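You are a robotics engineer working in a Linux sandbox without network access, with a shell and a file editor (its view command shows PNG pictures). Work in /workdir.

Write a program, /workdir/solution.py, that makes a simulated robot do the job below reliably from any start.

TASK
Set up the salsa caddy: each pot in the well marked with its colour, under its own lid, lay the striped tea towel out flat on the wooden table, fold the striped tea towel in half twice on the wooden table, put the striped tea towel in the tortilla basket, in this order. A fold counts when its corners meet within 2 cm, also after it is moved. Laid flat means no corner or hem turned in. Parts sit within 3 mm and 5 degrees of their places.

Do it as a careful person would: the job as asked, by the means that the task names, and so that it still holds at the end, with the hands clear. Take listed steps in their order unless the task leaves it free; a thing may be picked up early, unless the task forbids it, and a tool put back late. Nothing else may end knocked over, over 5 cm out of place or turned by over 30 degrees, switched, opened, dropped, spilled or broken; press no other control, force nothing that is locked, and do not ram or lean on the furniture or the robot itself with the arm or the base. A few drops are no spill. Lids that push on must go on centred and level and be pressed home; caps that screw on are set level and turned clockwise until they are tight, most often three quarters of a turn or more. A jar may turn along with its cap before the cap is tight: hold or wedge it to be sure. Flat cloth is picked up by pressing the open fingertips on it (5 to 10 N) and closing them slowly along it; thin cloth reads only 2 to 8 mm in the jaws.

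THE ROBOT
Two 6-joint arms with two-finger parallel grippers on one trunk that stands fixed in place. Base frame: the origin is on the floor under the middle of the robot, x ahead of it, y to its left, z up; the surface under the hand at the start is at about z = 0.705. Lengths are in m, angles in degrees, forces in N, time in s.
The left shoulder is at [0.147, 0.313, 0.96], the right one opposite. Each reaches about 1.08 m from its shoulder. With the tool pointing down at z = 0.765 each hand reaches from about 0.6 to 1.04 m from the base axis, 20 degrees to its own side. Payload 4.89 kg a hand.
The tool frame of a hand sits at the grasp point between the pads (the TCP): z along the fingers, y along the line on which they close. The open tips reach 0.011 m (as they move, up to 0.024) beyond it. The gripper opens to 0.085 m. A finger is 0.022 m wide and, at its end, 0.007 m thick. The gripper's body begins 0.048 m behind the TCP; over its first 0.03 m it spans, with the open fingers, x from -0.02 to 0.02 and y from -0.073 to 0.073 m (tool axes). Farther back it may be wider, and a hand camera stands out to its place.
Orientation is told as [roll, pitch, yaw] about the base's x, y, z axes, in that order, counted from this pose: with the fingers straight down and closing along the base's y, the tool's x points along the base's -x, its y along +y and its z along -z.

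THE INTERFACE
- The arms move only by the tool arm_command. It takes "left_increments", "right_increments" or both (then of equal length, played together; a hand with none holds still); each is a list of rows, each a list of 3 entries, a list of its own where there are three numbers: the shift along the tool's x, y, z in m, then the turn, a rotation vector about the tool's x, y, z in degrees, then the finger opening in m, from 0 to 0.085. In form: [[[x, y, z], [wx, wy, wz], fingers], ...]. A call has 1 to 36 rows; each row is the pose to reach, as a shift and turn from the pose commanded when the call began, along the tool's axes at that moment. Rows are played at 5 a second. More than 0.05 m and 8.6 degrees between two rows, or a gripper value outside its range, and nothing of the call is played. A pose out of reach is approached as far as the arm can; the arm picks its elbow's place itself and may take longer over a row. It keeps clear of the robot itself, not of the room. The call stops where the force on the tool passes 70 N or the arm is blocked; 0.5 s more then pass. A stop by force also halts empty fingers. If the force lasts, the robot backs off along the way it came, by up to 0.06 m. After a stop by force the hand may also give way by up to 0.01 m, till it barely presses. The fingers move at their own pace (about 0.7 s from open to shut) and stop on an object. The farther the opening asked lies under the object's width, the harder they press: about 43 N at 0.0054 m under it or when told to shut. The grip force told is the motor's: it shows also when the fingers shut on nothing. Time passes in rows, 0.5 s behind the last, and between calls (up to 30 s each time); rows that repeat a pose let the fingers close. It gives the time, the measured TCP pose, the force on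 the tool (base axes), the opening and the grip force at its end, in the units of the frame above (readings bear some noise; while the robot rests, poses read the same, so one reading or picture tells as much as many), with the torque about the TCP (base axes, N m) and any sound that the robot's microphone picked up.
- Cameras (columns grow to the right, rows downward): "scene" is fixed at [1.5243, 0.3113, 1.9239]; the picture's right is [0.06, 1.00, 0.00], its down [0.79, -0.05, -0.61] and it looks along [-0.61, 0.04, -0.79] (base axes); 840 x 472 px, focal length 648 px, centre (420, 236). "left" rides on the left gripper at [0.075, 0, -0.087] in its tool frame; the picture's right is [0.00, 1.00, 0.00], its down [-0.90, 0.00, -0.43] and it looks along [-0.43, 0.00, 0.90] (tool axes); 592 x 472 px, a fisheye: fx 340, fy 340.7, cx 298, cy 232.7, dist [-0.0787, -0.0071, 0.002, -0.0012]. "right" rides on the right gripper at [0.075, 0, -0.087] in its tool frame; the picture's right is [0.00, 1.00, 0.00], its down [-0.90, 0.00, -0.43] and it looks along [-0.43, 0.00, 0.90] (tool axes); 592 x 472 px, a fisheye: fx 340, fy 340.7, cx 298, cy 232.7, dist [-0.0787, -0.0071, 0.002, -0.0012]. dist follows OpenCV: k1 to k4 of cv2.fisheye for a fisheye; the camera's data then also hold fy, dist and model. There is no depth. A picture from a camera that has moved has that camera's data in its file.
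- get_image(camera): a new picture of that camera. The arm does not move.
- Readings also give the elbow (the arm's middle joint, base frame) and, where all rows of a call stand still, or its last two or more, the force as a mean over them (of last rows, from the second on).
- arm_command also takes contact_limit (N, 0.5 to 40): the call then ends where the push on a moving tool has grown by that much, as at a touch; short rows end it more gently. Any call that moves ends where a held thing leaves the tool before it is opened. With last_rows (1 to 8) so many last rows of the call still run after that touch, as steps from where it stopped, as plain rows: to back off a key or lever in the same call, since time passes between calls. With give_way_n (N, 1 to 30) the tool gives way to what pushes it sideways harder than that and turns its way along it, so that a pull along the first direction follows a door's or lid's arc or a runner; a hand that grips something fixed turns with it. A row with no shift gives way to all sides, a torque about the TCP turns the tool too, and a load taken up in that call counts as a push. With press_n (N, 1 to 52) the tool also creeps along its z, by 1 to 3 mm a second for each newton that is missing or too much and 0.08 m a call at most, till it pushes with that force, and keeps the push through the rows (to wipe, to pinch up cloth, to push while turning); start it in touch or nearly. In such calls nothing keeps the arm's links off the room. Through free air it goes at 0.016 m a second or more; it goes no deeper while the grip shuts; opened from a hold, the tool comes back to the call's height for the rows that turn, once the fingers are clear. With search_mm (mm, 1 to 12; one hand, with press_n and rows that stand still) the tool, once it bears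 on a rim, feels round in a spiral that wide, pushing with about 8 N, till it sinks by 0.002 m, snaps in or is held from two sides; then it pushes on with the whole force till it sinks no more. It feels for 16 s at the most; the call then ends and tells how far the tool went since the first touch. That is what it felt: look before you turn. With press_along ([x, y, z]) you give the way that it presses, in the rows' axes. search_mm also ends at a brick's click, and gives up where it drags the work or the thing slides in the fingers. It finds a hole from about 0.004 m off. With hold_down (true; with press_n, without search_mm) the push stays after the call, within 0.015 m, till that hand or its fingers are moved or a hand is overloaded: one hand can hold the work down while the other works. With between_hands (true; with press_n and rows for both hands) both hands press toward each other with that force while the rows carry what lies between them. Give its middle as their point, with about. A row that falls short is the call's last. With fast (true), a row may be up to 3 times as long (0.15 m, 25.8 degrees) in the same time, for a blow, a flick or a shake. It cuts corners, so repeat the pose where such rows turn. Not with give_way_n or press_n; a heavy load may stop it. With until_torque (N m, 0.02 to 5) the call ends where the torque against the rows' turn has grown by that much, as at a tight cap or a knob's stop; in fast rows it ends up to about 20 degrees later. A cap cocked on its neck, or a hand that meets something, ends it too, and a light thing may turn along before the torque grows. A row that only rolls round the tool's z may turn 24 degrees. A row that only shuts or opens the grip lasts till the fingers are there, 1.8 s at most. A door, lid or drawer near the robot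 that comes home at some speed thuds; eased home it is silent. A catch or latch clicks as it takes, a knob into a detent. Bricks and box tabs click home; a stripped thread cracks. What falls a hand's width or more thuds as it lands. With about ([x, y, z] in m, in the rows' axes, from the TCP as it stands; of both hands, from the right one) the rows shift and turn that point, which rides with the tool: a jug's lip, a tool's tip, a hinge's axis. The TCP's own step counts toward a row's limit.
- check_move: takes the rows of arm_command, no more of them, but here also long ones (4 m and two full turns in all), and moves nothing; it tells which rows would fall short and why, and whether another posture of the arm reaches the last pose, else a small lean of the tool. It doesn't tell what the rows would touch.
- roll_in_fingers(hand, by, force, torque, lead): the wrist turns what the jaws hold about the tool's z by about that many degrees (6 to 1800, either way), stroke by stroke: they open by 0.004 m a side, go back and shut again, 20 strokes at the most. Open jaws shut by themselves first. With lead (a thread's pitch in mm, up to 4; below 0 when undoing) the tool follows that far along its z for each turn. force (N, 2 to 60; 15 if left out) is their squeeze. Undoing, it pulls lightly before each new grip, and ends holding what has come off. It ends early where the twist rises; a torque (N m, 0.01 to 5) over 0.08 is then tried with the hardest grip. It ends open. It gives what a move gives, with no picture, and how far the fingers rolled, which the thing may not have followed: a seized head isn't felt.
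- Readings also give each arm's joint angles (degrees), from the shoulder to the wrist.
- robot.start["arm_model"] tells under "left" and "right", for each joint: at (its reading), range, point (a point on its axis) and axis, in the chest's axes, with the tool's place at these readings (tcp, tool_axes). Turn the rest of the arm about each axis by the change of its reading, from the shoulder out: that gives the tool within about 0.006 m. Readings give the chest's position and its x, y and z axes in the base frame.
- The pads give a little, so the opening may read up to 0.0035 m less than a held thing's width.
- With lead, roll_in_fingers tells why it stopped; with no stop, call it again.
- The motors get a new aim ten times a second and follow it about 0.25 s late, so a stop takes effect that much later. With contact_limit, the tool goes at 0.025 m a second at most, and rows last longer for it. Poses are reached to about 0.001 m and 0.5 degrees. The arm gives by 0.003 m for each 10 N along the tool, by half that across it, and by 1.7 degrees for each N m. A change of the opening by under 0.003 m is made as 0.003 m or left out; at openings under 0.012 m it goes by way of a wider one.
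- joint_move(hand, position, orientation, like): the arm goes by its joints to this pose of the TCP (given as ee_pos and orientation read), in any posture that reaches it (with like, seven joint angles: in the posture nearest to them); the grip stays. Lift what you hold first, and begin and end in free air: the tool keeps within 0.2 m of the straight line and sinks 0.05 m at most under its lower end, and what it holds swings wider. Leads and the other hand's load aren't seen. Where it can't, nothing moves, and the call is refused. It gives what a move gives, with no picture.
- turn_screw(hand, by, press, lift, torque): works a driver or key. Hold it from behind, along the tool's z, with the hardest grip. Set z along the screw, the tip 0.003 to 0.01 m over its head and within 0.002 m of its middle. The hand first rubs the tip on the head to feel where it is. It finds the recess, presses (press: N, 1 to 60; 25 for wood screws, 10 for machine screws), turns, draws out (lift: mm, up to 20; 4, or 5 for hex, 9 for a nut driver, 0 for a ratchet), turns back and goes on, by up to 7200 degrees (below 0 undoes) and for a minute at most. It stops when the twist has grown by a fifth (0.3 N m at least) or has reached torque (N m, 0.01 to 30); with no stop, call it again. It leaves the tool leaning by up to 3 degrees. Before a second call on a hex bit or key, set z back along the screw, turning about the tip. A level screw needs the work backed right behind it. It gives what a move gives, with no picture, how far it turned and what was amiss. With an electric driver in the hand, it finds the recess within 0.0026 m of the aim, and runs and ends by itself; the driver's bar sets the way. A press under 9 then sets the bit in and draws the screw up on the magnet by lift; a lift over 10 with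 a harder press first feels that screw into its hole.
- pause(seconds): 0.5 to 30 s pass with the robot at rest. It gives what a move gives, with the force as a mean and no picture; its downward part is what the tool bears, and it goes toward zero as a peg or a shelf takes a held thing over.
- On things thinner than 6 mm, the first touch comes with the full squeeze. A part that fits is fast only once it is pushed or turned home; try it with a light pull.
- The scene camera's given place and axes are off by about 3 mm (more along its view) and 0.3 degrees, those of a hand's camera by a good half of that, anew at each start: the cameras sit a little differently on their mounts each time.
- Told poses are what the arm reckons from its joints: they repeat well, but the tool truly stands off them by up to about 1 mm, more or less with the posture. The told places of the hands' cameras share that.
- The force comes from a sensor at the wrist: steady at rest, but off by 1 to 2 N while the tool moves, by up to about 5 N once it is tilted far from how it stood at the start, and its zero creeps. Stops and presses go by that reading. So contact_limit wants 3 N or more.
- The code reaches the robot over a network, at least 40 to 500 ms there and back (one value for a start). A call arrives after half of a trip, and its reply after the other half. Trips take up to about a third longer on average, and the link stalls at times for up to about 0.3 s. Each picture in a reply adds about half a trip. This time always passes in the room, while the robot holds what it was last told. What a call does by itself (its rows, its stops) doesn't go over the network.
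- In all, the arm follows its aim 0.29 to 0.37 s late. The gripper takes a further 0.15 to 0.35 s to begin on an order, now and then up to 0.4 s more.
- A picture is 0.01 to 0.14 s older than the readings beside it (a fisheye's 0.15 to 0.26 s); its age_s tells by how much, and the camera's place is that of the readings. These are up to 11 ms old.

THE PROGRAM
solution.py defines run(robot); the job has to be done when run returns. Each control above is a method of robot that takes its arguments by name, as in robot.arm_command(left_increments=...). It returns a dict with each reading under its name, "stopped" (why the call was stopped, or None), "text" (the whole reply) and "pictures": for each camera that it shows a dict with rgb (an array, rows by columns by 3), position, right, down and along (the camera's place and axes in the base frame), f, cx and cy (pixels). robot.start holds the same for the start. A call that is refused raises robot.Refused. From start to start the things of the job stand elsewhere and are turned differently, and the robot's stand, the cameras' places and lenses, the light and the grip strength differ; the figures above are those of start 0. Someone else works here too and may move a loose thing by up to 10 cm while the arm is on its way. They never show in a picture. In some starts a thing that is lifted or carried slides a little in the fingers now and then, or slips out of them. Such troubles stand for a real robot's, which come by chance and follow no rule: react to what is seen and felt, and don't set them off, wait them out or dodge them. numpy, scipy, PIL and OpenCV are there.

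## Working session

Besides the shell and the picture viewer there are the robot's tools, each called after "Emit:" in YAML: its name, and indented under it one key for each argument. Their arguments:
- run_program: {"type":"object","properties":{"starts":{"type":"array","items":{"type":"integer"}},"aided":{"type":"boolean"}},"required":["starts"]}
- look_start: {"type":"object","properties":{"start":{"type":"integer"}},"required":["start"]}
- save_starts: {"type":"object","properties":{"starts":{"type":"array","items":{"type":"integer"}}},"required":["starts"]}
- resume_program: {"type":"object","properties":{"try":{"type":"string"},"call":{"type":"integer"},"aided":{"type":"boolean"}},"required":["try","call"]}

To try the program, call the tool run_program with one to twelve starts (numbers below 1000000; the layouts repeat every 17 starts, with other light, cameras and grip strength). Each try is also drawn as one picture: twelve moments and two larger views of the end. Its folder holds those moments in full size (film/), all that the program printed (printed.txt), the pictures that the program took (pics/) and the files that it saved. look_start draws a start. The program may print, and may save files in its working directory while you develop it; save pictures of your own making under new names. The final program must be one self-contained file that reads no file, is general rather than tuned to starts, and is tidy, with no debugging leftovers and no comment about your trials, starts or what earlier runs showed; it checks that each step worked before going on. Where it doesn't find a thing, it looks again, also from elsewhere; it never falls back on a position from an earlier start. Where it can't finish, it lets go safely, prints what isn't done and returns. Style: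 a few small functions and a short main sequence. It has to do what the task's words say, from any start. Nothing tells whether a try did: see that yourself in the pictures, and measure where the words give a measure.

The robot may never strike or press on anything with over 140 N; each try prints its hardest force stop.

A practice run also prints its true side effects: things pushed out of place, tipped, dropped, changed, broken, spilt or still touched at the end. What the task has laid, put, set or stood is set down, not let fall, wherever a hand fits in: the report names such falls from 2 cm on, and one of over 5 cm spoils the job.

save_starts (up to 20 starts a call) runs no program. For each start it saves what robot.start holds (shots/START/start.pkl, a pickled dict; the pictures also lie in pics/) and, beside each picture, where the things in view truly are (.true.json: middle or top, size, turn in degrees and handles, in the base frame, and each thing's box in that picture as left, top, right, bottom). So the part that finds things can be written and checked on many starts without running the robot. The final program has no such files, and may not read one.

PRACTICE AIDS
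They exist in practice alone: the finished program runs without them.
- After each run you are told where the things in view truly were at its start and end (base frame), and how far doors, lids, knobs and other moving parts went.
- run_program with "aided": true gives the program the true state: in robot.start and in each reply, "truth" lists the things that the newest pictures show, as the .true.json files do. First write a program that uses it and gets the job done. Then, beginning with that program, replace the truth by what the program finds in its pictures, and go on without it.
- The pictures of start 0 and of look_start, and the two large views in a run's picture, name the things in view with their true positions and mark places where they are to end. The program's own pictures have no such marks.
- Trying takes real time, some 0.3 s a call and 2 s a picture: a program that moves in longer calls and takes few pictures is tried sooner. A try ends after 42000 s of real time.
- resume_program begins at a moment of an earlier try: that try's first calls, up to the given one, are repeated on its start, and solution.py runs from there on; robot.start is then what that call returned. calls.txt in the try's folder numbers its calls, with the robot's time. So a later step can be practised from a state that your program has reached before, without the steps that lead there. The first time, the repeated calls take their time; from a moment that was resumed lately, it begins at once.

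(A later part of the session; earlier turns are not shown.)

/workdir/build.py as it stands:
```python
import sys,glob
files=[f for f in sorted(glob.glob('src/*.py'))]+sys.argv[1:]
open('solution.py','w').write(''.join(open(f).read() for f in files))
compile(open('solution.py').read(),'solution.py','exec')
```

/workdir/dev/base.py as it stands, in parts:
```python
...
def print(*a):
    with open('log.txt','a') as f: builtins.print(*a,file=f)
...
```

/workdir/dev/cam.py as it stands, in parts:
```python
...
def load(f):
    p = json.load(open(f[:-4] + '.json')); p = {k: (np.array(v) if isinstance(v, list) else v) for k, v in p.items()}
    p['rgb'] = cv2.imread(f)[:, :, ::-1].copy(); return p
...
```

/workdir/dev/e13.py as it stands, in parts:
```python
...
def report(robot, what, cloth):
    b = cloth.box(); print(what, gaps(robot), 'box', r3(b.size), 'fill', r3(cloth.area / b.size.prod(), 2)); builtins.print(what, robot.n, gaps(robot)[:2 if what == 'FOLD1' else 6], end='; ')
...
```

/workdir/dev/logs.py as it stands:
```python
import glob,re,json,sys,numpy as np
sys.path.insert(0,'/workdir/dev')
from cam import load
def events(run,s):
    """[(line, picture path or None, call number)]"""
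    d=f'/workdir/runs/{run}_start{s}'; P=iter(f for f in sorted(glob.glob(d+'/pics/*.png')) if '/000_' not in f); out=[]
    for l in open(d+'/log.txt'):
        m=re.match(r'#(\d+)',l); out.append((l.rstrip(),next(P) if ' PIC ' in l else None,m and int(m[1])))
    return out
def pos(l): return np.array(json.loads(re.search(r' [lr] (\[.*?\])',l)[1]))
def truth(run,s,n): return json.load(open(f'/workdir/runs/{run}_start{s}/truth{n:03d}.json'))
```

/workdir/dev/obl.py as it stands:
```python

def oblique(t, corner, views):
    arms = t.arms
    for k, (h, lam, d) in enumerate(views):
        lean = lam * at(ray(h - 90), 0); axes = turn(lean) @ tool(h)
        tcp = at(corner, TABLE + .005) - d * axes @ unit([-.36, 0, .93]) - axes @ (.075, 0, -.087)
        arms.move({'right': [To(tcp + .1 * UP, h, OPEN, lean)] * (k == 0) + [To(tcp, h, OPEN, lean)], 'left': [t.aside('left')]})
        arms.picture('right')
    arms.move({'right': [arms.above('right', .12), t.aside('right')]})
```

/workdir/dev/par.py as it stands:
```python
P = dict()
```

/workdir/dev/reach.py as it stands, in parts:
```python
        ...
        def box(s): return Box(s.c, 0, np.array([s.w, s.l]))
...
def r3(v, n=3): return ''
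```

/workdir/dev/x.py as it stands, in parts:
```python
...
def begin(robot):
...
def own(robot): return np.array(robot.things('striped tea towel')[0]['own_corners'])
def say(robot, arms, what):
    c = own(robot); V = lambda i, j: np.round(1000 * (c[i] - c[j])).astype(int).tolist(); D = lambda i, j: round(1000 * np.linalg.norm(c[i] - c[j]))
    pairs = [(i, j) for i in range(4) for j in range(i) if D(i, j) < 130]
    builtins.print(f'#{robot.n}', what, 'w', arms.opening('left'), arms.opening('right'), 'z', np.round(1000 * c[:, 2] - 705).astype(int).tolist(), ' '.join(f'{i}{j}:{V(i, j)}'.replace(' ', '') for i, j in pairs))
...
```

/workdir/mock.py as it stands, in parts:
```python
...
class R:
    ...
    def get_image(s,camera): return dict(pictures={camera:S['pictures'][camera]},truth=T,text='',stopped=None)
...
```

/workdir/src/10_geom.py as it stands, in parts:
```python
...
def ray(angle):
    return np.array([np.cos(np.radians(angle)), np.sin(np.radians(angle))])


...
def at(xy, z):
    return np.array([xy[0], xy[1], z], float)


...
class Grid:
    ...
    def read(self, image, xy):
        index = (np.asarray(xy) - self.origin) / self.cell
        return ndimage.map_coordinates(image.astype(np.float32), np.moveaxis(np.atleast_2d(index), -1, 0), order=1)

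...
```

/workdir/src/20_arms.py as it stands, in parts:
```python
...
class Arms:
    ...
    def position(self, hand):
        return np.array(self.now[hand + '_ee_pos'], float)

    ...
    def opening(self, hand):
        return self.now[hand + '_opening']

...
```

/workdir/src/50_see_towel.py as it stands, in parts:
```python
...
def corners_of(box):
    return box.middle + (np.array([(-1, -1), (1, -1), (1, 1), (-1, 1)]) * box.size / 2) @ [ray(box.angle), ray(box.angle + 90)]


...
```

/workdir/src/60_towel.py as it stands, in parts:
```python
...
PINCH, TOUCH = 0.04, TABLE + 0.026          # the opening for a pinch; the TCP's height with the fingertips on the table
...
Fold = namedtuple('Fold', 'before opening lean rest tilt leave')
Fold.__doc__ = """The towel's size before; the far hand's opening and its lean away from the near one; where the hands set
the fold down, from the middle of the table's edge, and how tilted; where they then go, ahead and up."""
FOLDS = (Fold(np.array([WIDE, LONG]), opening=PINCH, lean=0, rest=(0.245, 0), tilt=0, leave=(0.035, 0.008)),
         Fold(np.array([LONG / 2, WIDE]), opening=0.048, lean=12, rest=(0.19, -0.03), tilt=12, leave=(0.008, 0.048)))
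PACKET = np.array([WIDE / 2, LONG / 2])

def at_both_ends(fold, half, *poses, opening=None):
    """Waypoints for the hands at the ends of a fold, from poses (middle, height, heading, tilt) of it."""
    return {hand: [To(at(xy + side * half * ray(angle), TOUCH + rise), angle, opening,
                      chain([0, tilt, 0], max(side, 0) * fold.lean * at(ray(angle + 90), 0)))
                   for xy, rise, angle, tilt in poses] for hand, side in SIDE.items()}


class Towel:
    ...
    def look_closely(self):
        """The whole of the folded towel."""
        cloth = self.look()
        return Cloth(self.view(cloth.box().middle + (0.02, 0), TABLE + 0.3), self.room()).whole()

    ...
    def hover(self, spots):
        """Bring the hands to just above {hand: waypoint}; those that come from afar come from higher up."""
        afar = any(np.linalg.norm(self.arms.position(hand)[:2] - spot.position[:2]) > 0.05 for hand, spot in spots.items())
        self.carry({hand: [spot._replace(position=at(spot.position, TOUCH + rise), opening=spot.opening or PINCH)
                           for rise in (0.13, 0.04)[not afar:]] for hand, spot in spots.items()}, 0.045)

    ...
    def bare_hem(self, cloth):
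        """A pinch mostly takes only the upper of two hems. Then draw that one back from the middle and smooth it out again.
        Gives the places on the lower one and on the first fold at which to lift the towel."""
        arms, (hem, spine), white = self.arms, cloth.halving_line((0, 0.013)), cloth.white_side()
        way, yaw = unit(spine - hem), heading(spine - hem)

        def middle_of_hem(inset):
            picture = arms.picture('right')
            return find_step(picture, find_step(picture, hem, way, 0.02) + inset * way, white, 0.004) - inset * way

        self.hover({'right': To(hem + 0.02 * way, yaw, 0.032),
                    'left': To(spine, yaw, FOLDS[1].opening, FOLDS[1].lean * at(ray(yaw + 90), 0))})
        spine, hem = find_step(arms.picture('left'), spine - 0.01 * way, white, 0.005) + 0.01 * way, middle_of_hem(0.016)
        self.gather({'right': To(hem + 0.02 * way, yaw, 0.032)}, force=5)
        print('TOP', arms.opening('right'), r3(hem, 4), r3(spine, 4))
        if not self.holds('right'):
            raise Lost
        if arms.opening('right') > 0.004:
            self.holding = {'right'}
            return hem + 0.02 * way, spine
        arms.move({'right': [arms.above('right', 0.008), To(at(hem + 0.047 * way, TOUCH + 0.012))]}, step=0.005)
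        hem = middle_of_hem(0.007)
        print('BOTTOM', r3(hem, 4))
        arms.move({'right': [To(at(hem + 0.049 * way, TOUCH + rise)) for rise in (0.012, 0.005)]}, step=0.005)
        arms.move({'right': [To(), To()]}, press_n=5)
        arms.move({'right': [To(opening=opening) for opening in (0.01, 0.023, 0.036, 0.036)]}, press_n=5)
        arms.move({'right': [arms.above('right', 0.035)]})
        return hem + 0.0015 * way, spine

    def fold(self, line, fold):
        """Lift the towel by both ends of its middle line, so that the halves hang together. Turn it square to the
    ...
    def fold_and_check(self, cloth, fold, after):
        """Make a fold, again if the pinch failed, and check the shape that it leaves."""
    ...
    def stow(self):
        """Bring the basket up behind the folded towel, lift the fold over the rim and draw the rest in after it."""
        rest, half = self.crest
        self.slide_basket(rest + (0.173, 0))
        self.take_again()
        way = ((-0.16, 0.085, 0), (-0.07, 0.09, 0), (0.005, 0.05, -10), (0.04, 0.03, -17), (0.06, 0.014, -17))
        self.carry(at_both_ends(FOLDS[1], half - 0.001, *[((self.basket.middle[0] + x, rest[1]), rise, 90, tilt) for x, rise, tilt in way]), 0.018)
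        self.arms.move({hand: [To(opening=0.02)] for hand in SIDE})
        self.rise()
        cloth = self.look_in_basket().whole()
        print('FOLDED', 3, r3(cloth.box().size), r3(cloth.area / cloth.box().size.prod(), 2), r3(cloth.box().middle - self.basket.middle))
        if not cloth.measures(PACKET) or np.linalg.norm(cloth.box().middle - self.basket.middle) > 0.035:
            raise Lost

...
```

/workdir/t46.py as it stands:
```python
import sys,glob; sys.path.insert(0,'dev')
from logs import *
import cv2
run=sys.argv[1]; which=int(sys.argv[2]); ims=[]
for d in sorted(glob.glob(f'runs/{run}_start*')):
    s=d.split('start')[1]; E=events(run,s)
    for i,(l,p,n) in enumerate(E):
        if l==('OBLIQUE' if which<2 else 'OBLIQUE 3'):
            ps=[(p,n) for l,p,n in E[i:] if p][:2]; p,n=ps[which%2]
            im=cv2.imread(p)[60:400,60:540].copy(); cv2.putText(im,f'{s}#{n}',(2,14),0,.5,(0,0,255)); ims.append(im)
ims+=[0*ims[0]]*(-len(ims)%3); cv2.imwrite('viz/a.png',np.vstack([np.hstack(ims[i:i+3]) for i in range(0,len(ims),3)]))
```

```bash
cd /workdir; for s in 93 97; do awk '/^FOLDED 2/{f=1} f' runs/080_start$s/log.txt | sed -E 's/ t=[0-9]+\// /; s/open [0-9.]+ //' | awk '/^AGAIN/{k=1} k&&k++>9{exit} 1' | grep -A40 "^BASKET" | tail -24 | cut -c1-190; echo; done; cat x.sh dev/x.py dev/e57.py dev/e58.py
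```

```text
#129 2754 l [0.7,0.2833,0.7452] o=[0.2,0.1,-0.3] F=[1.9,0.9,-0.5] w=0.03 g=0.2  
#130 2758 l [0.7003,0.2828,0.8256] o=[0.2,0.1,-0.3] F=[1.4,0.9,-1.4] w=0.03 g=0.1  
#131 2763 l [0.6594,0.1406,1.0498] o=[0.2,0.0,-0.2] F=[1.7,1.0,-0.7] w=0.085 g=0.0  
#131 2763 r [0.4588,-0.2505,1.0791] o=[0.1,0.1,0.3] F=[-0.3,0.3,0.0] w=0.085 g=0.1  
#132 PIC left
BASKET [-0.004, 0.002] -1.5
#133 2777 l [0.5388,0.2411,0.8514] o=[12.2,11.6,92.1] F=[1.8,0.0,-1.4] w=0.0452 g=0.0  
#133 2777 r [0.5399,0.0402,0.8497] o=[12.2,0.0,90.0] F=[1.4,0.3,-0.2] w=0.0449 g=0.0  
#134 2780 l [0.5389,0.2412,0.7668] o=[12.3,11.6,92.0] F=[1.1,0.3,-1.4] w=0.0452 g=0.1  
#134 2780 r [0.5402,0.0404,0.7646] o=[12.1,0.0,89.9] F=[0.9,0.3,0.3] w=0.0449 g=0.0  
#135 2789 l [0.5389,0.2412,0.737] o=[12.1,11.6,91.9] F=[0.5,0.3,1.6] w=0.0452 g=0.1 {'contact_limit': 6} 
#135 2789 r [0.5396,0.0403,0.736] o=[11.9,-0.1,89.8] F=[0.2,-0.1,3.2] w=0.0449 g=0.1 {'contact_limit': 6} 
#136 2809 l [0.5251,0.241,0.737] o=[12.2,11.4,92.1] F=[1.3,-0.6,-0.8] w=0.0035 g=27.5  
#136 2809 r [0.5258,0.04,0.7346] o=[12.2,-0.3,90.1] F=[1.2,0.6,0.4] w=0.0012 g=0.1  
   TOWEL [[0.382,0.038,0.707],[0.381,0.045,0.706],[0.383,0.04,0.712],[0.378,0.035,0.709]] top 0.723
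AGAIN 0.005 0.0012 0.0035
#137 2884 l [0.7563,0.2387,0.7452] o=[-17.4,11.5,86.2] F=[3.4,1.4,-0.4] w=0.0035 g=28.1  
#137 2884 r [0.7567,0.0418,0.7435] o=[-16.9,0.0,90.1] F=[-1.8,-0.5,0.9] w=0.0 g=22.2  
   TOWEL [[0.593,0.152,0.764],[0.59,0.157,0.759],[0.603,0.15,0.769],[0.598,0.152,0.772]] top 0.772
LOST FOLD
#138 2955 r [0.4595,-0.2501,1.0796] o=[0.1,0.2,0.2] F=[0.1,0.5,0.3] w=0.085 g=0.1  
   TOWEL [[0.593,0.152,0.764],[0.59,0.157,0.759],[0.603,0.15,0.769],[0.599,0.152,0.772]] top 0.772
#139 3036 l [0.4971,0.3416,0.7471] o=[0.2,0.2,-0.2] F=[2.3,-0.1,0.1] w=0.0031 g=27.1  
   TOWEL [[0.446,0.232,0.706],[0.464,0.22,0.706],[0.423,0.269,0.71],[0.433,0.277,0.706]] top 0.76

#191 4733 l [0.8011,0.2828,0.8251] o=[0.0,-0.2,0.1] F=[0.1,0.1,0.2] w=0.0299 g=0.0  
#192 4741 l [0.761,0.1404,1.0497] o=[0.3,-0.2,0.1] F=[1.0,0.0,0.7] w=0.0853 g=0.1  
#192 4741 r [0.5565,-0.2507,1.0797] o=[0.1,-0.1,0.0] F=[0.6,1.4,0.1] w=0.0853 g=0.1  
#193 PIC left
BASKET [-0.001, 0.002] 0.0
#194 4756 l [0.6399,0.2333,0.8514] o=[12.2,11.5,92.5] F=[-0.2,-1.1,1.9] w=0.0446 g=0.0  
#194 4756 r [0.6388,0.0469,0.8504] o=[12.2,-0.1,89.9] F=[0.7,0.5,0.0] w=0.0446 g=0.2  
#195 4761 l [0.6405,0.2331,0.766] o=[12.3,11.5,92.4] F=[-0.6,-0.8,2.2] w=0.0446 g=0.1  
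#195 4761 r [0.6385,0.047,0.7651] o=[12.2,-0.1,89.8] F=[0.6,0.7,-0.1] w=0.0446 g=0.0  
#196 4774 l [0.6403,0.2331,0.7373] o=[11.9,11.5,92.3] F=[-1.0,-0.6,5.2] w=0.0446 g=0.1 {'contact_limit': 6} 
#196 4774 r [0.6389,0.0471,0.7355] o=[12.1,-0.1,89.8] F=[0.4,0.8,0.1] w=0.0446 g=0.0 {'contact_limit': 6} 
   TOWEL [[0.483,0.031,0.711],[0.489,0.028,0.706],[0.477,0.029,0.715],[0.481,0.032,0.712]] top 0.722
#197 4801 l [0.6265,0.2334,0.736] o=[12.3,11.7,92.4] F=[-0.5,-0.8,1.5] w=0.0036 g=26.1  
#197 4801 r [0.6247,0.0467,0.7358] o=[12.2,-0.1,89.8] F=[1.3,1.0,0.4] w=0.0043 g=25.3  
   TOWEL [[0.482,0.031,0.711],[0.488,0.028,0.706],[0.477,0.029,0.715],[0.48,0.031,0.713]] top 0.726
AGAIN 0.005 0.0043 0.0036
#198 4910 l [0.8602,0.2322,0.7456] o=[-17.5,11.4,86.4] F=[-0.4,-0.2,1.7] w=0.0036 g=26.2  
#198 4910 r [0.8586,0.0478,0.7449] o=[-17.1,0.0,90.0] F=[-0.7,0.0,1.0] w=0.0043 g=26.4  
   TOWEL [[0.728,0.032,0.717],[0.733,0.027,0.711],[0.786,0.031,0.727],[0.74,0.039,0.735]] top 0.743
#199 4949 l [0.86,0.2323,0.7454] o=[-17.4,11.4,86.4] F=[-0.2,-0.2,1.4] w=0.0205 g=0.0  
#199 4949 r [0.8585,0.0478,0.7446] o=[-17.1,0.0,90.0] F=[0.2,-0.3,0.5] w=0.0205 g=0.1  
   TOWEL [[0.727,0.032,0.717],[0.733,0.027,0.711],[0.785,0.031,0.728],[0.74,0.039,0.735]] top 0.743
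#200 4964 l [0.8599,0.2321,0.8344] o=[-17.4,11.4,86.4] F=[-0.4,0.7,0.3] w=0.0205 g=0.0  
#200 4964 r [0.8587,0.0481,0.8343] o=[-17.1,0.0,90.0] F=[0.4,-0.4,-0.3] w=0.0205 g=0.1  

#!/bin/bash
# x.sh eNN "dict args"
echo "P = dict($2)" > dev/par.py; python3 build.py dev/log.py dev/x.py dev/gaps.py dev/obl.py dev/par.py dev/$1.py

# helpers for resumed experiments
colour_gains = lambda picture: np.ones(3)
def begin(robot):
    robot.start.setdefault('pictures', {}); [robot.start['pictures'].setdefault(h, None) for h in SIDE]
    robot = Logged(robot); arms = Arms(robot)
    if not robot.things('wooden table') or not robot.things('striped tea towel'): robot.get_image(camera='left')
    tx, ty, _ = (robot.things('wooden table') or [{'top': (.686, -.136, 0)}])[0]['top']
    t = Towel(arms, Caddy({'red': np.array([tx - .346 + .14, ty + .256 + .33])}, ray(0)))
    for b in robot.things('tortilla basket'):
        if 'top' in b: t.basket = Box(np.array(b['top'][:2]), b['yaw'] + 90, BASKET)
    return robot, arms, t
def own(robot): return np.array(robot.things('striped tea towel')[0]['own_corners'])
def say(robot, arms, what):
    c = own(robot); V = lambda i, j: np.round(1000 * (c[i] - c[j])).astype(int).tolist(); D = lambda i, j: round(1000 * np.linalg.norm(c[i] - c[j]))
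    pairs = [(i, j) for i in range(4) for j in range(i) if D(i, j) < 130]
    builtins.print(f'#{robot.n}', what, 'w', arms.opening('left'), arms.opening('right'), 'z', np.round(1000 * c[:, 2] - 705).astype(int).tolist(), ' '.join(f'{i}{j}:{V(i, j)}'.replace(' ', '') for i, j in pairs))
def pair(middle, angle, half, z=None, lean=0):
    return {hand: To((lambda xy: xy if z is None else at(xy, z))(np.add(middle, side * half * ray(angle))), angle, None, side * lean * at(ray(angle + 90), 0)) for hand, side in SIDE.items()}
def ways(*pairs): return {hand: [p[hand] for p in pairs] for hand in SIDE}
def land(robot, t, middle, angle, half, length, x, lean=0, push=0.035):
    arms, high = t.arms, TOUCH + length + 0.035
    t.carry(ways(pair(middle, angle, half, high, lean)), 0.025); say(robot, arms, 'hang')
    back = (max(t.edge - 0.05, 0.3), t.y)
    t.carry(ways(*[pair(middle + (back - middle) * k / 4, angle + (90 - angle) * k / 4, half, high, lean) for k in range(1, 5)], pair(back, 90, half, TOUCH + 0.07, lean)), 0.025); say(robot, arms, 'beyond')
    t.carry(ways(pair((t.edge + 0.03, t.y), 90, half, TOUCH + 0.03, lean), pair((t.edge + x - 0.025, t.y), 90, half, TOUCH + 0.025, lean), pair((t.edge + x, t.y), 90, half, TOUCH + 0.008, lean)), 0.02); say(robot, arms, 'drawn')
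    arms.move({hand: [To(opening=0.02)] for hand in SIDE})
    arms.move(ways(pair((t.edge + x + push, t.y), 90, half, TOUCH + 0.008, lean)), step=0.012)
    t.rise(); say(robot, arms, 'released')
def nip(robot, t, hand, xy, yaw, force, opening, rows=1, lean=None, until=0.012):
    arms = t.arms; M = lambda *w, **k: arms.move({hand: list(w)}, **k)
    M(*[To(at(xy, TOUCH + r), yaw, opening, lean) for r in (0.08, 0.02)])
    M(arms.above(hand, -0.03), step=0.005, contact_limit=4)
    M(*[To()] * (2 + int(force > 12) * 4), press_n=force); z = arms.position(hand)[2]; f = arms.force(hand)[2]
    M(*[To(opening=o) for o in np.linspace(opening, until, rows + 1)[1:]], press_n=force); w = arms.opening(hand); f2 = arms.force(hand)[2]
    M(arms.above(hand, 0.003 + 0.0003 * max(force - 8, 0))._replace(opening=0))
    M(arms.above(hand, 0.04), step=0.015)
    say(robot, arms, f'F{force} o{opening} rows{rows} z{z} f{f},{f2} w{w}')
def unnip(t, hand, opening):
    arms = t.arms; M = lambda *w, **k: arms.move({hand: list(w)}, **k)
    M(arms.above(hand, -0.04), step=0.015); M(To(), To(opening=opening), To(), press_n=3); M(arms.above(hand, 0.06))
def tilted(middle, half, rise, lean, tilt, opening=None):
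    return {h: w._replace(opening=opening, lean=Rotation.from_matrix(turn([0, tilt, 0]) @ turn(w.lean)).as_rotvec(degrees=True)) for h, w in pair(middle, 90, half, TOUCH + rise, lean).items()}
def draw(robot, t, half, x, lean, tilt=35, y=None):
    arms = t.arms; y = t.y if y is None else y
    t.carry(ways(tilted((t.edge + 0.03, t.y), half, 0.03, lean, 0), tilted((t.edge + x - 0.025, y), half, 0.025, lean, tilt), tilted((t.edge + x, y), half, 0.009, lean, tilt)), 0.02); say(robot, arms, 'drawn')
    arms.move({hand: [To(opening=0.018)] for hand in SIDE}); say(robot, arms, 'opened')
    arms.move(ways(tilted((t.edge + x + 0.04, y), half, 0.035, lean, tilt)), step=0.015)
    t.rise(); say(robot, arms, f"released top {robot.things('striped tea towel')[0]['top_z']}")
def run(robot):
    robot = Logged(robot); robot.start.setdefault('pictures', {}); [robot.start['pictures'].setdefault(h, None) for h in SIDE]; arms = Arms(robot)
    rest, half, F = np.array([.5502, .185]), .1043, FOLDS[1]
    def E(dx, rise, o=None, tilt=12): return at_both_ends(F, half, (rest + (dx, 0), rise, 90, tilt), opening=o)
    for a, b, rise, o in P['trials']:
        arms.move(E(a, .035, o)); arms.move(E(a, rise, o), step=.005, contact_limit=6)
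        arms.move(E(b, rise, 0), step=abs(a - b) / 3.9); say(robot, arms, f"{(a, b, rise, o)} F{arms.force('right')[2]},{arms.force('left')[2]}")
        if min(arms.opening(h) for h in SIDE) < .0004: continue
        arms.move({h: E(b, .06)[h] + E(.0, .025)[h] + E(0, .008)[h] for h in SIDE}, step=.02)
        arms.move({h: [To(opening=.02)] for h in SIDE}); arms.move(E(.008, .048), step=.012)
        say(robot, arms, f"   released top {robot.things('striped tea towel')[0]['top_z']}")
def run(robot):
    robot, arms, t = begin(robot); report(robot)
    t.crest = np.array([.5502, .185]), .1043
    t.stow(); say(robot, arms, 'stowed')
    oblique(t, t.basket.middle - (.05, .1), ((90, 12, .22),))
    t.slide_basket(t.home - (.034, -.005)); say(robot, arms, f"home {robot.things('tortilla basket')[0]['top']}")
```

```bash
cd /workdir; python3 t46.py 080 2; for s in 88 89 92 94 95 96 97; do echo $s; awk '/^AGAIN/{f=1} f&&/TOWEL/{print; k++} k>0{exit}' runs/080_start$s/log.txt; done; python3 - <<'E'
import json
for t in json.load(open('/workdir/runs/080_start97/truth202.json')):
    if 'basket' in t['name'] or 'towel' in t['name']: print(t)
E
```

```text
88
   TOWEL [[0.77,0.038,0.711],[0.772,0.046,0.71],[0.778,0.037,0.715],[0.77,0.034,0.714]] open 0.25 top 0.735
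89
   TOWEL [[0.691,0.066,0.712],[0.694,0.071,0.71],[0.724,0.044,0.717],[0.691,0.062,0.716]] open 0.26 top 0.733
92
   TOWEL [[0.67,0.089,0.711],[0.67,0.096,0.71],[0.673,0.088,0.716],[0.67,0.087,0.713]] open 0.25 top 0.737
94
   TOWEL [[0.727,-0.012,0.711],[0.719,-0.001,0.712],[0.734,-0.013,0.716],[0.725,-0.013,0.712]] open 0.25 top 0.736
95
   TOWEL [[0.777,-0.009,0.71],[0.761,0.007,0.71],[0.788,-0.015,0.716],[0.775,-0.011,0.712]] open 0.25 top 0.736
96
   TOWEL [[0.686,0.036,0.71],[0.677,0.05,0.712],[0.696,0.031,0.717],[0.683,0.038,0.712]] open 0.25 top 0.734
97
   TOWEL [[0.728,0.032,0.717],[0.733,0.027,0.711],[0.786,0.031,0.727],[0.74,0.039,0.735]] open 0.24 top 0.743
{'name': 'striped tea towel', 'centre': [0.803, 0.133, 0.713], 'corners': [[0.88, 0.243, 0.725], [0.731, 0.246, 0.71], [0.727, 0.032, 0.717], [0.875, 0.031, 0.725]], 'top_z': 0.743, 'own_corners': [[0.727, 0.032, 0.717], [0.733, 0.027, 0.711], [0.785, 0.031, 0.728], [0.74, 0.039, 0.735]], 'lies_open': 0.26}
{'name': 'tortilla basket', 'top': [0.798, 0.14, 0.709], 'size': [0.278, 0.214], 'yaw': -90.0}
{'name': 'tortilla basket', 'centre': [0.798, 0.14, 0.725], 'size': [0.29, 0.226, 0.04], 'yaw': -90.0, 'tilt': 0, 'foot_top_z': [0.705, 0.745]}
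```

View /workdir/viz/a.png

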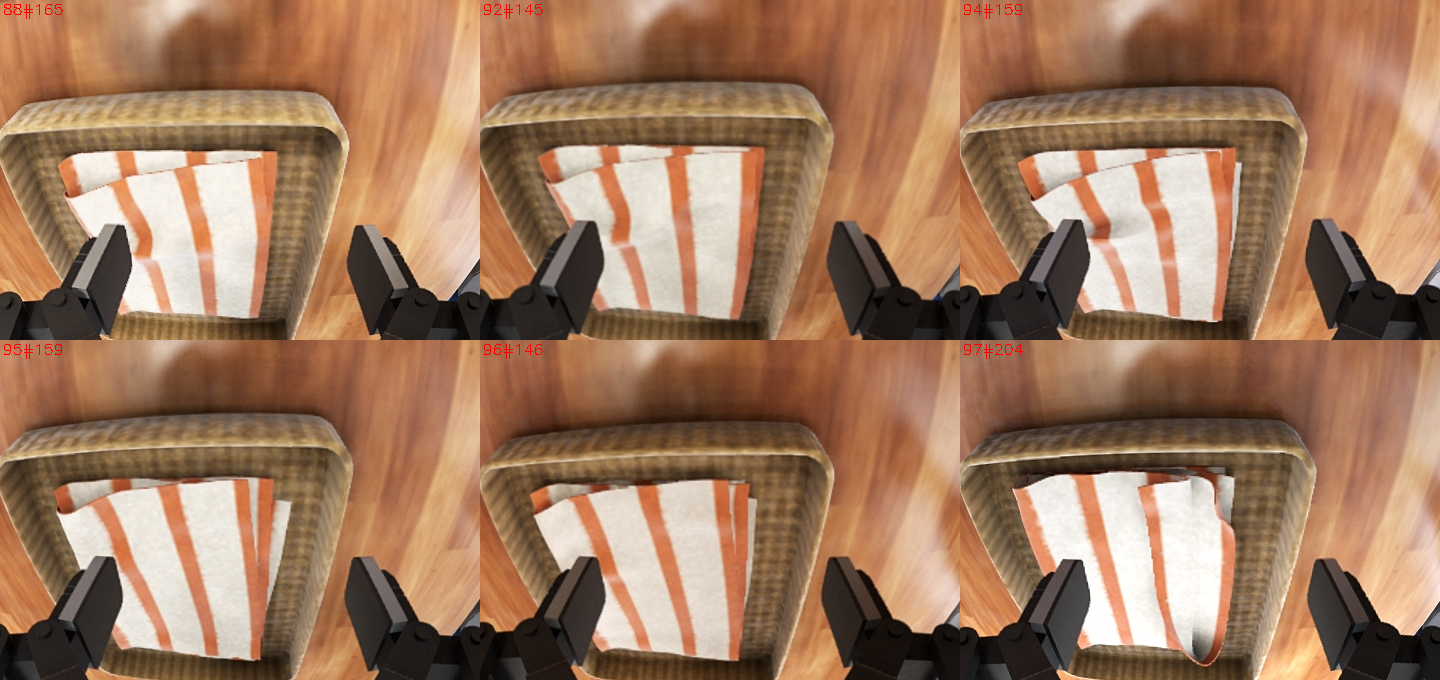

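```bash
cd /workdir; cp src/60_towel.py dev/old60e.py; python3 - <<'E'
s=open('src/60_towel.py').read()
s=s.replace("""the far hand's opening and its lean away from the near one;""","""the far hand's opening and how each hand leans away from the other;""")
s=s.replace("opening=PINCH, lean=0, rest","opening=PINCH, lean={'right': 0, 'left': 0}, rest")
s=s.replace("opening=0.048, lean=12, rest","opening=0.048, lean={'right': 20, 'left': 12}, rest")
s=s.replace("max(side, 0) * fold.lean * at","side * fold.lean[hand] * at")
s=s.replace("FOLDS[1].lean * at(ray(yaw + 90), 0)","FOLDS[1].lean['left'] * at(ray(yaw + 90), 0)")
s=s.replace("hem + 0.047 * way","hem + (BACK + 0.002) * way").replace("hem + 0.049 * way","hem + BACK * way").replace("return hem + 0.0015 * way, spine","return hem + INSET * way, spine")
s=s.replace("""        if arms.opening('right') > 0.004:
            self.holding = {'right'}
            return hem + 0.02 * way, spine
""","")
s=s.replace("PACKET = np","BACK, INSET = 0.036, 0.008\nPACKET = np")
s=s.replace("way = ((-0.16, 0.085, 0), (-0.07, 0.09, 0), (0.005, 0.05, -10), (0.04, 0.03, -17), (0.06, 0.014, -17))","way = ((-0.16, 0.085, 0), (-0.07, 0.1, 0), (0.015, 0.085, -12), (0.045, 0.05, -17), (0.062, 0.014, -17))")
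open('src/60_towel.py','w').write(s)
E
cat > dev/e59.py <<'E'
def run(robot):
    robot, arms, t = begin(robot); report(robot); globals().update(P)
    pinch = t.pinch
    def shown(spots, *a, **k):
        t.hover(spots); robot.get_image(camera='right'); say(robot, arms, 'before')
        r = pinch(spots, *a, **k); robot.get_image(camera='right'); say(robot, arms, f'pinched {r3(own(robot)[:, 1] - arms.position("right")[1])}'); return r
    t.pinch = shown
    carry = t.carry
    def told(w, step=.035):
        carry(w, step)
        if t.holding: say(robot, arms, 'carried')
    t.carry = told
    cloth = t.fold_and_check(t.look_closely(), FOLDS[1], PACKET); say(robot, arms, f'crest {t.crest}')
    oblique(t, corners_of(cloth.box())[0] + (.03, .01), ((90, 12, .2),))
E
./x.sh e59 ""; cat dev/reach.py; grep -n "FOLDED 1" -B6 runs/080_start96/log.txt | head -12 | cut -c1-150; python3 build.py dev/obl.py dev/reach.py && python3 mock.py 0 | tail -20; ./x.sh e59 ""
```

```text
def run(robot):
    arms = Arms(robot)
    class Fake:
        def __init__(s, c, w, l): s.c = np.array(c); s.w, s.l = w, l; s.area = 1; s.points = s.c[None]
        def box(s): return Box(s.c, 0, np.array([s.w, s.l]))
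        def whole(s): return s
        def measures(s, *a): return True
        def white_side(s): return ray(90)
        def stripes(s, xy): return 90
        def halving_line(s, inset=0): return s.c + np.outer((-1, 1), ray(0)) * (s.w / 2 - np.array(inset))[..., None]
        def pinch_spot(s, p, angles, m): return p + .02 * unit(s.c - p), angles[0]
        def tips(s): return [Tip(s.c + d, -unit(d), 0, 0, 1, .2) for d in ((.14, .2), (-.14, -.2), (.14, -.2), (-.14, .2))]
    global Cloth, find_step, find_basket, find_table_edge
    find_step = lambda picture, point, *a: point
    Towel.holds = lambda s, h: arms.aim[h].opening < .001
    opening = arms.opening; arms.opening = lambda h: max(opening(h), .0035)
    for ex, yc, bx, by in ((.486, .169, .944, .252), (.486, .12, .961, .187), (.436, .22, .924, .313), (.386, .27, .87, .339), (.336, .12, .79, .19)):
        print('layout', ex, yc)
        find_table_edge = lambda p: ex; find_basket = lambda p, near: Box(np.array([bx, by]), 5, BASKET)
        t = Towel(arms, Caddy({'red': np.array([ex + .14, yc + .33])}, ray(0)))
        find_basket = lambda p, near: Box(near, 0, BASKET); t.make_room()
        f = Fake((ex + .16, yc), WIDE, LONG); Cloth = lambda *a: f
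        def go(name, *a):
            print('  ', name)
            try: t.look(); getattr(t, name)(*a)
            except Lost: print('   lost'); t.put_down()
        f.pinch_spot = lambda p, angles, m: (p + .02 * unit(f.c - p), angles[0]); go('open_up', f, 0)
        go('fold', f.halving_line(.016), FOLDS[0]); f = Fake((ex + .16, yc), LONG / 2, WIDE); go('fold', t.bare_hem(f), FOLDS[1]); f = Fake((ex + .123, yc - .025), *PACKET)
        if 'oblique' in globals(): oblique(t, corners_of(f.box())[0] + (.03, .01), ((90, 25, .2), (90, 38, .22), (50, 30, .2), (10, 30, .2)))
        go('stow'); t.make_room()
        t.look_in_basket(); f.c = t.basket.middle; print('   fetch'); t.fetch(f); t.slide_basket(t.home)
def r3(v, n=3): return ''
216-#89 t=211/2097 l [0.5622,0.1715,1.1596] o=[0.3,-0.1,-0.2] F=[-0.4,-0.3,-0.9] w=0.0851 g=0.1  
217-#89 t=211/2097 r [0.5088,-0.2471,1.0796] o=[0.0,0.0,-0.1] F=[-0.2,0.9,-0.4] w=0.0851 g=0.0  
218-#90 PIC left
219-#91 t=213/2107 l [0.5563,0.1652,1.0048] o=[0.0,0.2,-0.1] F=[0.6,-0.4,-0.1] w=0.0851 g=0.0  
220-#91 t=213/2107 r [0.5088,-0.2471,1.08] o=[-0.1,0.1,0.2] F=[0.4,0.6,-0.1] w=0.0851 g=0.0  
221-#92 PIC left
222:FOLDED 1 [0.225, 0.322] 0.97
--
592-#253 t=581/5885 l [0.5643,0.1715,1.1596] o=[0.2,0.4,-0.2] F=[0.6,-1.3,-1.0] w=0.0851 g=0.1  
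593-#253 t=581/5885 r [0.5074,-0.2474,1.0817] o=[-0.1,0.1,0.1] F=[0.0,0.1,-0.5] w=0.0851 g=0.1  
594-#254 PIC left
595-#255 t=583/5893 l [0.5617,0.1662,1.0044] o=[0.2,0.5,-0.1] F=[0.8,-0.8,-0.7] w=0.0851 g=0.0  
   TAIL 
   SPAN 
   fold
GRIP 1 0.0035 0.0035
TOP 0.0035  
BOTTOM 
   fold
GRIP 2 0.0035 0.0035
   stow
BASKET  0
BASKET  0
AGAIN 0.005 0.0035 0.0035
FOLDED 3   
   lost
BASKET  0
BASKET  0
   fetch
BASKET  0
BASKET  0
ok, t 1036
```

```bash
cd /workdir; python3 build.py dev/obl.py dev/reach.py && python3 mock.py 0 | grep -vE "^(BASKET|GRIP|TOP|BOTTOM|AGAIN|FOLDED)|TAIL|SPAN" | cut -c1-160 | head -60; ./x.sh e59 ""
```

```text
layout 0.486 0.169
   open_up
   fold
   fold
   stow
   lost
   fetch
layout 0.486 0.12
   open_up
   fold
   fold
   stow
   lost
   fetch
layout 0.436 0.22
   open_up
   fold
   fold
   stow
   lost
   fetch
layout 0.386 0.27
   open_up
   fold
   fold
   stow
   lost
   fetch
layout 0.336 0.12
   open_up
   fold
   fold
   stow
   lost
   fetch
ok, t 1036
```

Emit:
resume_program:
  try: "080_start96"
  call: 92
  aided: true

```text
start 96: the program ran to its end; ended at 291 s after 43 calls; force stops 0; side effects: none; picture: runs/081_start96/film.png
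truly, at the start (base frame, m): salsa pot middle [0.735, 0.58, 0.738], turned -90.0 degrees; salsa lid middle [0.624, 0.459, 0.728], turned -40.0 degrees; salsa pot middle [0.766, 0.445, 0.735], turned 34.0 degrees; salsa lid middle [0.621, 0.712, 0.726], turned -20.0 degrees; salsa pot middle [0.726, 0.699, 0.738], turned -149.0 degrees; salsa lid middle [0.639, 0.58, 0.728], turned -90.0 degrees; striped tea towel middle [0.569, 0.256, 0.729], its own corners [[0.554, 0.218, 0.706], [0.563, 0.37, 0.706], [0.601, 0.304, 0.706], [0.604, 0.1, 0.706]], 22% lying open; wooden table top [0.736, -0.087, 0.705], turned 0.0 degrees; tortilla basket top [0.876, 0.24, 0.709], turned -90.0 degrees; salsa caddy middle [0.517, 0.57, 0.717], turned -90.0 degrees; salsa pot board middle [0.687, 0.58, 0.709], turned -90.0 degrees; teal gym shorts middle [0.52, -0.233, 0.74], its own corners (two of the hem, then the upper outer ends) [[0.569, -0.244, 0.706], [0.564, -0.127, 0.706], [0.453, -0.114, 0.71], [0.43, -0.262, 0.707]], the middle of its top edge [0.499, -0.156, 0.706], 18% lying open; coffee mill crank middle [0.74, -0.287, 0.903], turned to 0.0 degrees (shut 0.0, open 360.0); coffee mill middle [0.74, -0.22, 0.788], turned -90.0 degrees; coffee mill drawer middle [0.718, -0.22, 0.737], slid to 0.0 (shut 0.0, open 0.075); coffee pad middle [0.85, -0.125, 0.723], turned 0.0 degrees
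truly, at the end (base frame, m): salsa pot middle [0.735, 0.58, 0.738], turned -90.0 degrees; salsa lid middle [0.624, 0.459, 0.728], turned -40.0 degrees; salsa pot middle [0.766, 0.445, 0.735], turned 34.0 degrees; salsa lid middle [0.621, 0.712, 0.726], turned -20.0 degrees; salsa pot middle [0.726, 0.699, 0.738], turned -149.0 degrees; salsa lid middle [0.639, 0.58, 0.728], turned -90.0 degrees; striped tea towel middle [0.505, 0.135, 0.709], its own corners [[0.443, 0.022, 0.706], [0.459, 0.028, 0.707], [0.419, 0.037, 0.708], [0.425, 0.032, 0.706]], 27% lying open; wooden table top [0.736, -0.087, 0.705], turned 0.0 degrees; tortilla basket top [0.876, 0.24, 0.709], turned -90.0 degrees; coffee mill crank middle [0.74, -0.287, 0.903], turned to 0.0 degrees (shut 0.0, open 360.0); teal gym shorts middle [0.52, -0.233, 0.74], its own corners (two of the hem, then the upper outer ends) [[0.569, -0.244, 0.706], [0.564, -0.126, 0.706], [0.453, -0.114, 0.71], [0.43, -0.262, 0.707]], the middle of its top edge [0.499, -0.156, 0.706], 18% lying open; salsa caddy middle [0.517, 0.57, 0.717], turned -90.0 degrees; coffee mill middle [0.74, -0.22, 0.788], turned -90.0 degrees; coffee mill drawer middle [0.718, -0.22, 0.737], slid to 0.0 (shut 0.0, open 0.075); salsa pot board middle [0.687, 0.58, 0.709], turned -90.0 degrees; mug middle [0.694, -0.381, 0.751], turned 150.0 degrees
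truly, parts that move: coffee mill crank turns from 0 (shut) to 360 (open) degrees: 0 at the start, 0 to 0 on the way, 0 at the end; coffee mill drawer slides from 0 (shut) to 75 (open) mm: 0 at the start, 0 to 0 on the way, 0 at the end
#24 before w 0.0485 0.0399 z [3, 1, 5, 1] 10:[-5,19,-2] 32:[14,17,-4]
#31 pinched [-0.121, -0.11, 0.118, 0.135] w 0.0036 0.0036 z [1, 3, 6, 1] 10:[0,11,2] 32:[11,17,-5]
#32 carried w 0.0036 0.0036 z [-55, -42, -79, -77] 10:[16,17,13] 20:[-8,29,-24] 21:[-24,12,-37] 30:[-3,18,-22] 31:[-19,1,-35] 32:[5,-11,2]
#33 carried w 0.004 0.005 z [1, 1, 3, 1] 10:[16,6,0] 20:[-25,15,2] 21:[-41,9,2] 30:[-19,10,0] 31:[-35,4,0] 32:[6,-5,-2]
41, #40 crest (array([0.5758, 0.139 ]), np.float64(0.09941287642956519)) w 0.0851 0.0851 z [1, 2, 3, 1] 10:[16,6,1] 20:[-24,15,2] 21:[-40,9,1] 30:[-18,10,0] 31:[-34,4,-1] 32:[6,-5,-2]
```

```bash
cd /workdir; sed -E 's/ t=[0-9]+\// /; s/open [0-9.]+ //' runs/081_start96/log.txt | cut -c1-170 | sed -n '12,75p'; ls runs/081_start96/pics/*.png
```

```text
#7 33 r [0.5063,-0.2507,1.0803] o=[-0.1,0.1,0.2] F=[0.2,0.4,-0.3] w=0.0851 g=0.0  
#8 PIC left
#9 46 l [0.6354,0.1722,0.7713] o=[0.1,11.9,-0.2] F=[1.0,0.0,-0.5] w=0.0485 g=0.0  
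#9 46 r [0.4475,0.1733,0.7708] o=[-0.3,0.2,-0.2] F=[-0.3,0.7,-0.1] w=0.032 g=0.0  
#10 PIC left
   STEP -0.0005 0.73
#11 PIC right
   STEP -0.002 0.72
   STEP 0.0045 0.77
#12 54 r [0.4463,0.168,0.7701] o=[-0.2,0.1,-0.2] F=[0.5,0.8,0.0] w=0.032 g=0.0  
#13 70 r [0.4465,0.1682,0.7312] o=[-0.2,0.1,-0.2] F=[-0.3,0.3,1.5] w=0.0323 g=0.5 {'contact_limit': 4} stopped in row 10 (right hand): the force on the tool changed by as
#14 83 r [0.4465,0.1682,0.7309] o=[-0.2,0.1,-0.2] F=[-0.3,0.3,4.0] w=0.0323 g=0.4 {'press_n': 5} 
#15 111 r [0.4468,0.168,0.7317] o=[0.0,0.1,-0.2] F=[0.1,0.0,5.1] w=0.0119 g=1.6 {'press_n': 5} 
   TOWEL [[0.428,0.019,0.706],[0.427,0.024,0.707],[0.423,0.32,0.709],[0.43,0.324,0.706]] top 0.719
#16 134 r [0.4465,0.168,0.7322] o=[0.0,0.1,-0.3] F=[0.2,0.4,0.4] w=0.002 g=20.2  
   TOWEL [[0.428,0.019,0.706],[0.425,0.028,0.706],[0.416,0.311,0.709],[0.43,0.325,0.706]] top 0.721
TOP 0.002 [0.4258, 0.1685] [0.6348, 0.1725]
#17 156 r [0.4633,0.168,0.7418] o=[0.0,0.1,-0.3] F=[-0.3,0.3,-0.4] w=0.002 g=19.6  
   TOWEL [[0.428,0.019,0.707],[0.423,0.038,0.706],[0.416,0.307,0.71],[0.43,0.324,0.706]] top 0.722
#18 PIC right
   STEP 0.0015 0.64
   STEP -0.0015 0.85
BOTTOM [0.4273, 0.17]
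#19 176 r [0.4622,0.1697,0.735] o=[0.0,0.1,-0.3] F=[0.1,0.5,-0.2] w=0.002 g=20.0  
   TOWEL [[0.428,0.019,0.707],[0.423,0.039,0.706],[0.416,0.308,0.71],[0.43,0.325,0.706]] top 0.722
#20 192 r [0.4623,0.1697,0.7316] o=[0.0,0.1,-0.3] F=[-0.3,0.2,1.3] w=0.002 g=20.1 {'press_n': 5} 
   TOWEL [[0.428,0.019,0.707],[0.423,0.039,0.706],[0.416,0.308,0.71],[0.43,0.325,0.706]] top 0.724
#21 220 r [0.4626,0.1702,0.73] o=[0.1,0.1,-0.3] F=[-0.6,0.3,4.7] w=0.036 g=0.0 {'press_n': 5} 
   TOWEL [[0.429,0.018,0.708],[0.424,0.037,0.706],[0.417,0.309,0.71],[0.431,0.326,0.706]] top 0.727
#22 229 r [0.4625,0.17,0.7629] o=[0.1,0.1,-0.3] F=[-0.2,0.5,-0.4] w=0.036 g=0.1  
   TOWEL [[0.429,0.018,0.708],[0.424,0.037,0.706],[0.417,0.31,0.71],[0.431,0.327,0.706]] top 0.73
#23 233 l [0.6354,0.1723,0.7712] o=[0.1,11.8,0.7] F=[0.9,-0.3,-1.0] w=0.0485 g=0.0  
#23 233 r [0.4357,0.1696,0.7703] o=[-0.4,-20.0,0.9] F=[0.1,0.4,0.2] w=0.0399 g=0.0  
#24 PIC right
#25 238 l [0.6354,0.1724,0.7713] o=[0.1,11.8,0.7] F=[0.7,0.2,-0.8] w=0.0485 g=0.1  
#25 238 r [0.4357,0.1697,0.7702] o=[-0.5,-20.0,1.0] F=[0.2,-0.1,0.1] w=0.0399 g=0.1  
#26 255 l [0.635,0.1729,0.7309] o=[0.1,11.8,0.7] F=[0.4,-0.1,-0.8] w=0.0485 g=0.1 {'contact_limit': 4} stopped in row 10 (right hand): the force on the tool changed by as
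#26 255 r [0.4362,0.1702,0.7314] o=[-0.5,-20.0,1.0] F=[-0.5,0.0,2.2] w=0.0399 g=0.7 {'contact_limit': 4} stopped in row 10 (right hand): the force on the tool changed by 
   TOWEL [[0.43,0.017,0.708],[0.424,0.036,0.706],[0.417,0.311,0.711],[0.432,0.327,0.706]] top 0.73
#27 266 l [0.635,0.1732,0.729] o=[-0.1,11.6,0.7] F=[-0.2,0.3,5.8] w=0.0488 g=0.8 {'press_n': 6} 
#27 266 r [0.4361,0.1701,0.7312] o=[-0.4,-20.0,0.9] F=[0.1,0.1,4.7] w=0.0403 g=0.1 {'press_n': 6} 
   TOWEL [[0.43,0.017,0.708],[0.424,0.036,0.706],[0.418,0.311,0.711],[0.432,0.327,0.706]] top 0.73
#28 365 l [0.6357,0.1729,0.7317] o=[0.1,11.7,0.7] F=[0.9,-0.5,5.8] w=0.0112 g=0.0 {'press_n': 6} 
#28 365 r [0.4359,0.1698,0.733] o=[-0.1,-20.5,0.8] F=[0.2,-1.0,7.3] w=0.0119 g=0.8 {'press_n': 6} 
   TOWEL [[0.422,0.039,0.706],[0.422,0.051,0.708],[0.422,0.301,0.711],[0.434,0.317,0.706]] top 0.742
#29 391 l [0.6347,0.1728,0.7317] o=[0.1,11.6,0.7] F=[0.2,-0.3,-0.2] w=0.0036 g=19.6  
#29 391 r [0.4355,0.1697,0.7335] o=[0.0,-20.4,0.8] F=[0.6,0.2,1.8] w=0.0036 g=4.3  
   TOWEL [[0.417,0.046,0.706],[0.418,0.057,0.708],[0.42,0.298,0.711],[0.431,0.314,0.706]] top 0.745
#30 414 l [0.6345,0.1729,0.7611] o=[0.1,11.6,0.7] F=[0.6,0.0,-1.5] w=0.0036 g=20.2  
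#30 414 r [0.4357,0.1697,0.7632] o=[-0.1,-20.4,0.8] F=[0.1,0.0,0.5] w=0.0036 g=3.7  
   TOWEL [[0.419,0.048,0.706],[0.419,0.06,0.708],[0.417,0.288,0.711],[0.428,0.305,0.706]] top 0.764
#31 PIC right
   TOWEL [[0.419,0.049,0.706],[0.419,0.06,0.708],[0.417,0.288,0.711],[0.428,0.305,0.706]] top 0.765
GRIP 2 0.0036 0.0036
#32 507 l [0.3349,0.2366,0.8] o=[0.3,12.2,90.0] F=[0.3,0.1,0.2] w=0.0036 g=19.7  
#32 507 r [0.3351,0.0411,0.8006] o=[0.4,-19.8,89.8] F=[-0.8,1.2,-1.2] w=0.0036 g=3.7  
   TOWEL [[0.331,0.018,0.65],[0.347,0.035,0.663],[0.323,0.047,0.626],[0.328,0.036,0.628]] top 0.793
#33 558 l [0.5755,0.2383,0.7379] o=[12.3,11.6,92.5] F=[-0.1,0.3,0.2] w=0.004 g=19.5  
#33 558 r [0.5752,0.0399,0.7387] o=[13.2,-19.5,85.5] F=[-1.3,1.6,1.3] w=0.005 g=6.6  
   TOWEL [[0.444,0.022,0.706],[0.46,0.028,0.706],[0.419,0.037,0.708],[0.425,0.032,0.706]] top 0.736
#34 578 l [0.5751,0.2379,0.7377] o=[12.3,11.6,92.5] F=[0.3,0.5,-0.7] w=0.0195 g=0.0  
#34 578 r [0.575,0.0402,0.7375] o=[13.2,-19.5,85.5] F=[-1.1,1.5,-1.3] w=0.0195 g=0.1  
   TOWEL [[0.443,0.022,0.706],[0.459,0.028,0.707],[0.419,0.037,0.708],[0.425,0.032,0.706]] top 0.731
#35 591 l [0.5833,0.2385,0.7772] o=[12.3,11.6,92.5] F=[0.5,-0.1,-1.5] w=0.0201 g=0.1  
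runs/081_start96/pics/122_left.png
runs/081_start96/pics/124_left.png
runs/081_start96/pics/126_left.png
runs/081_start96/pics/128_left.png
runs/081_start96/pics/131_left.png
runs/081_start96/pics/133_left.png
runs/081_start96/pics/134_right.png
runs/081_start96/pics/142_right.png
runs/081_start96/pics/148_right.png
runs/081_start96/pics/157_right.png
runs/081_start96/pics/165_left.png
runs/081_start96/pics/167_left.png
runs/081_start96/pics/169_right.png
```

```bash
cd /workdir; P=runs/081_start96/pics; python3 - <<'E'
import cv2,numpy as np
P='/workdir/runs/081_start96/pics/'
ims=[cv2.resize(cv2.imread(P+f+'_right.png')[130:400,130:470],None,fx=2,fy=2,interpolation=cv2.INTER_CUBIC) for f in ('134','142','148','157')]
cv2.imwrite('/workdir/viz/a.png',np.vstack([np.hstack(ims[:2]),np.hstack(ims[2:])]))
E
```

```text
(no output)
```

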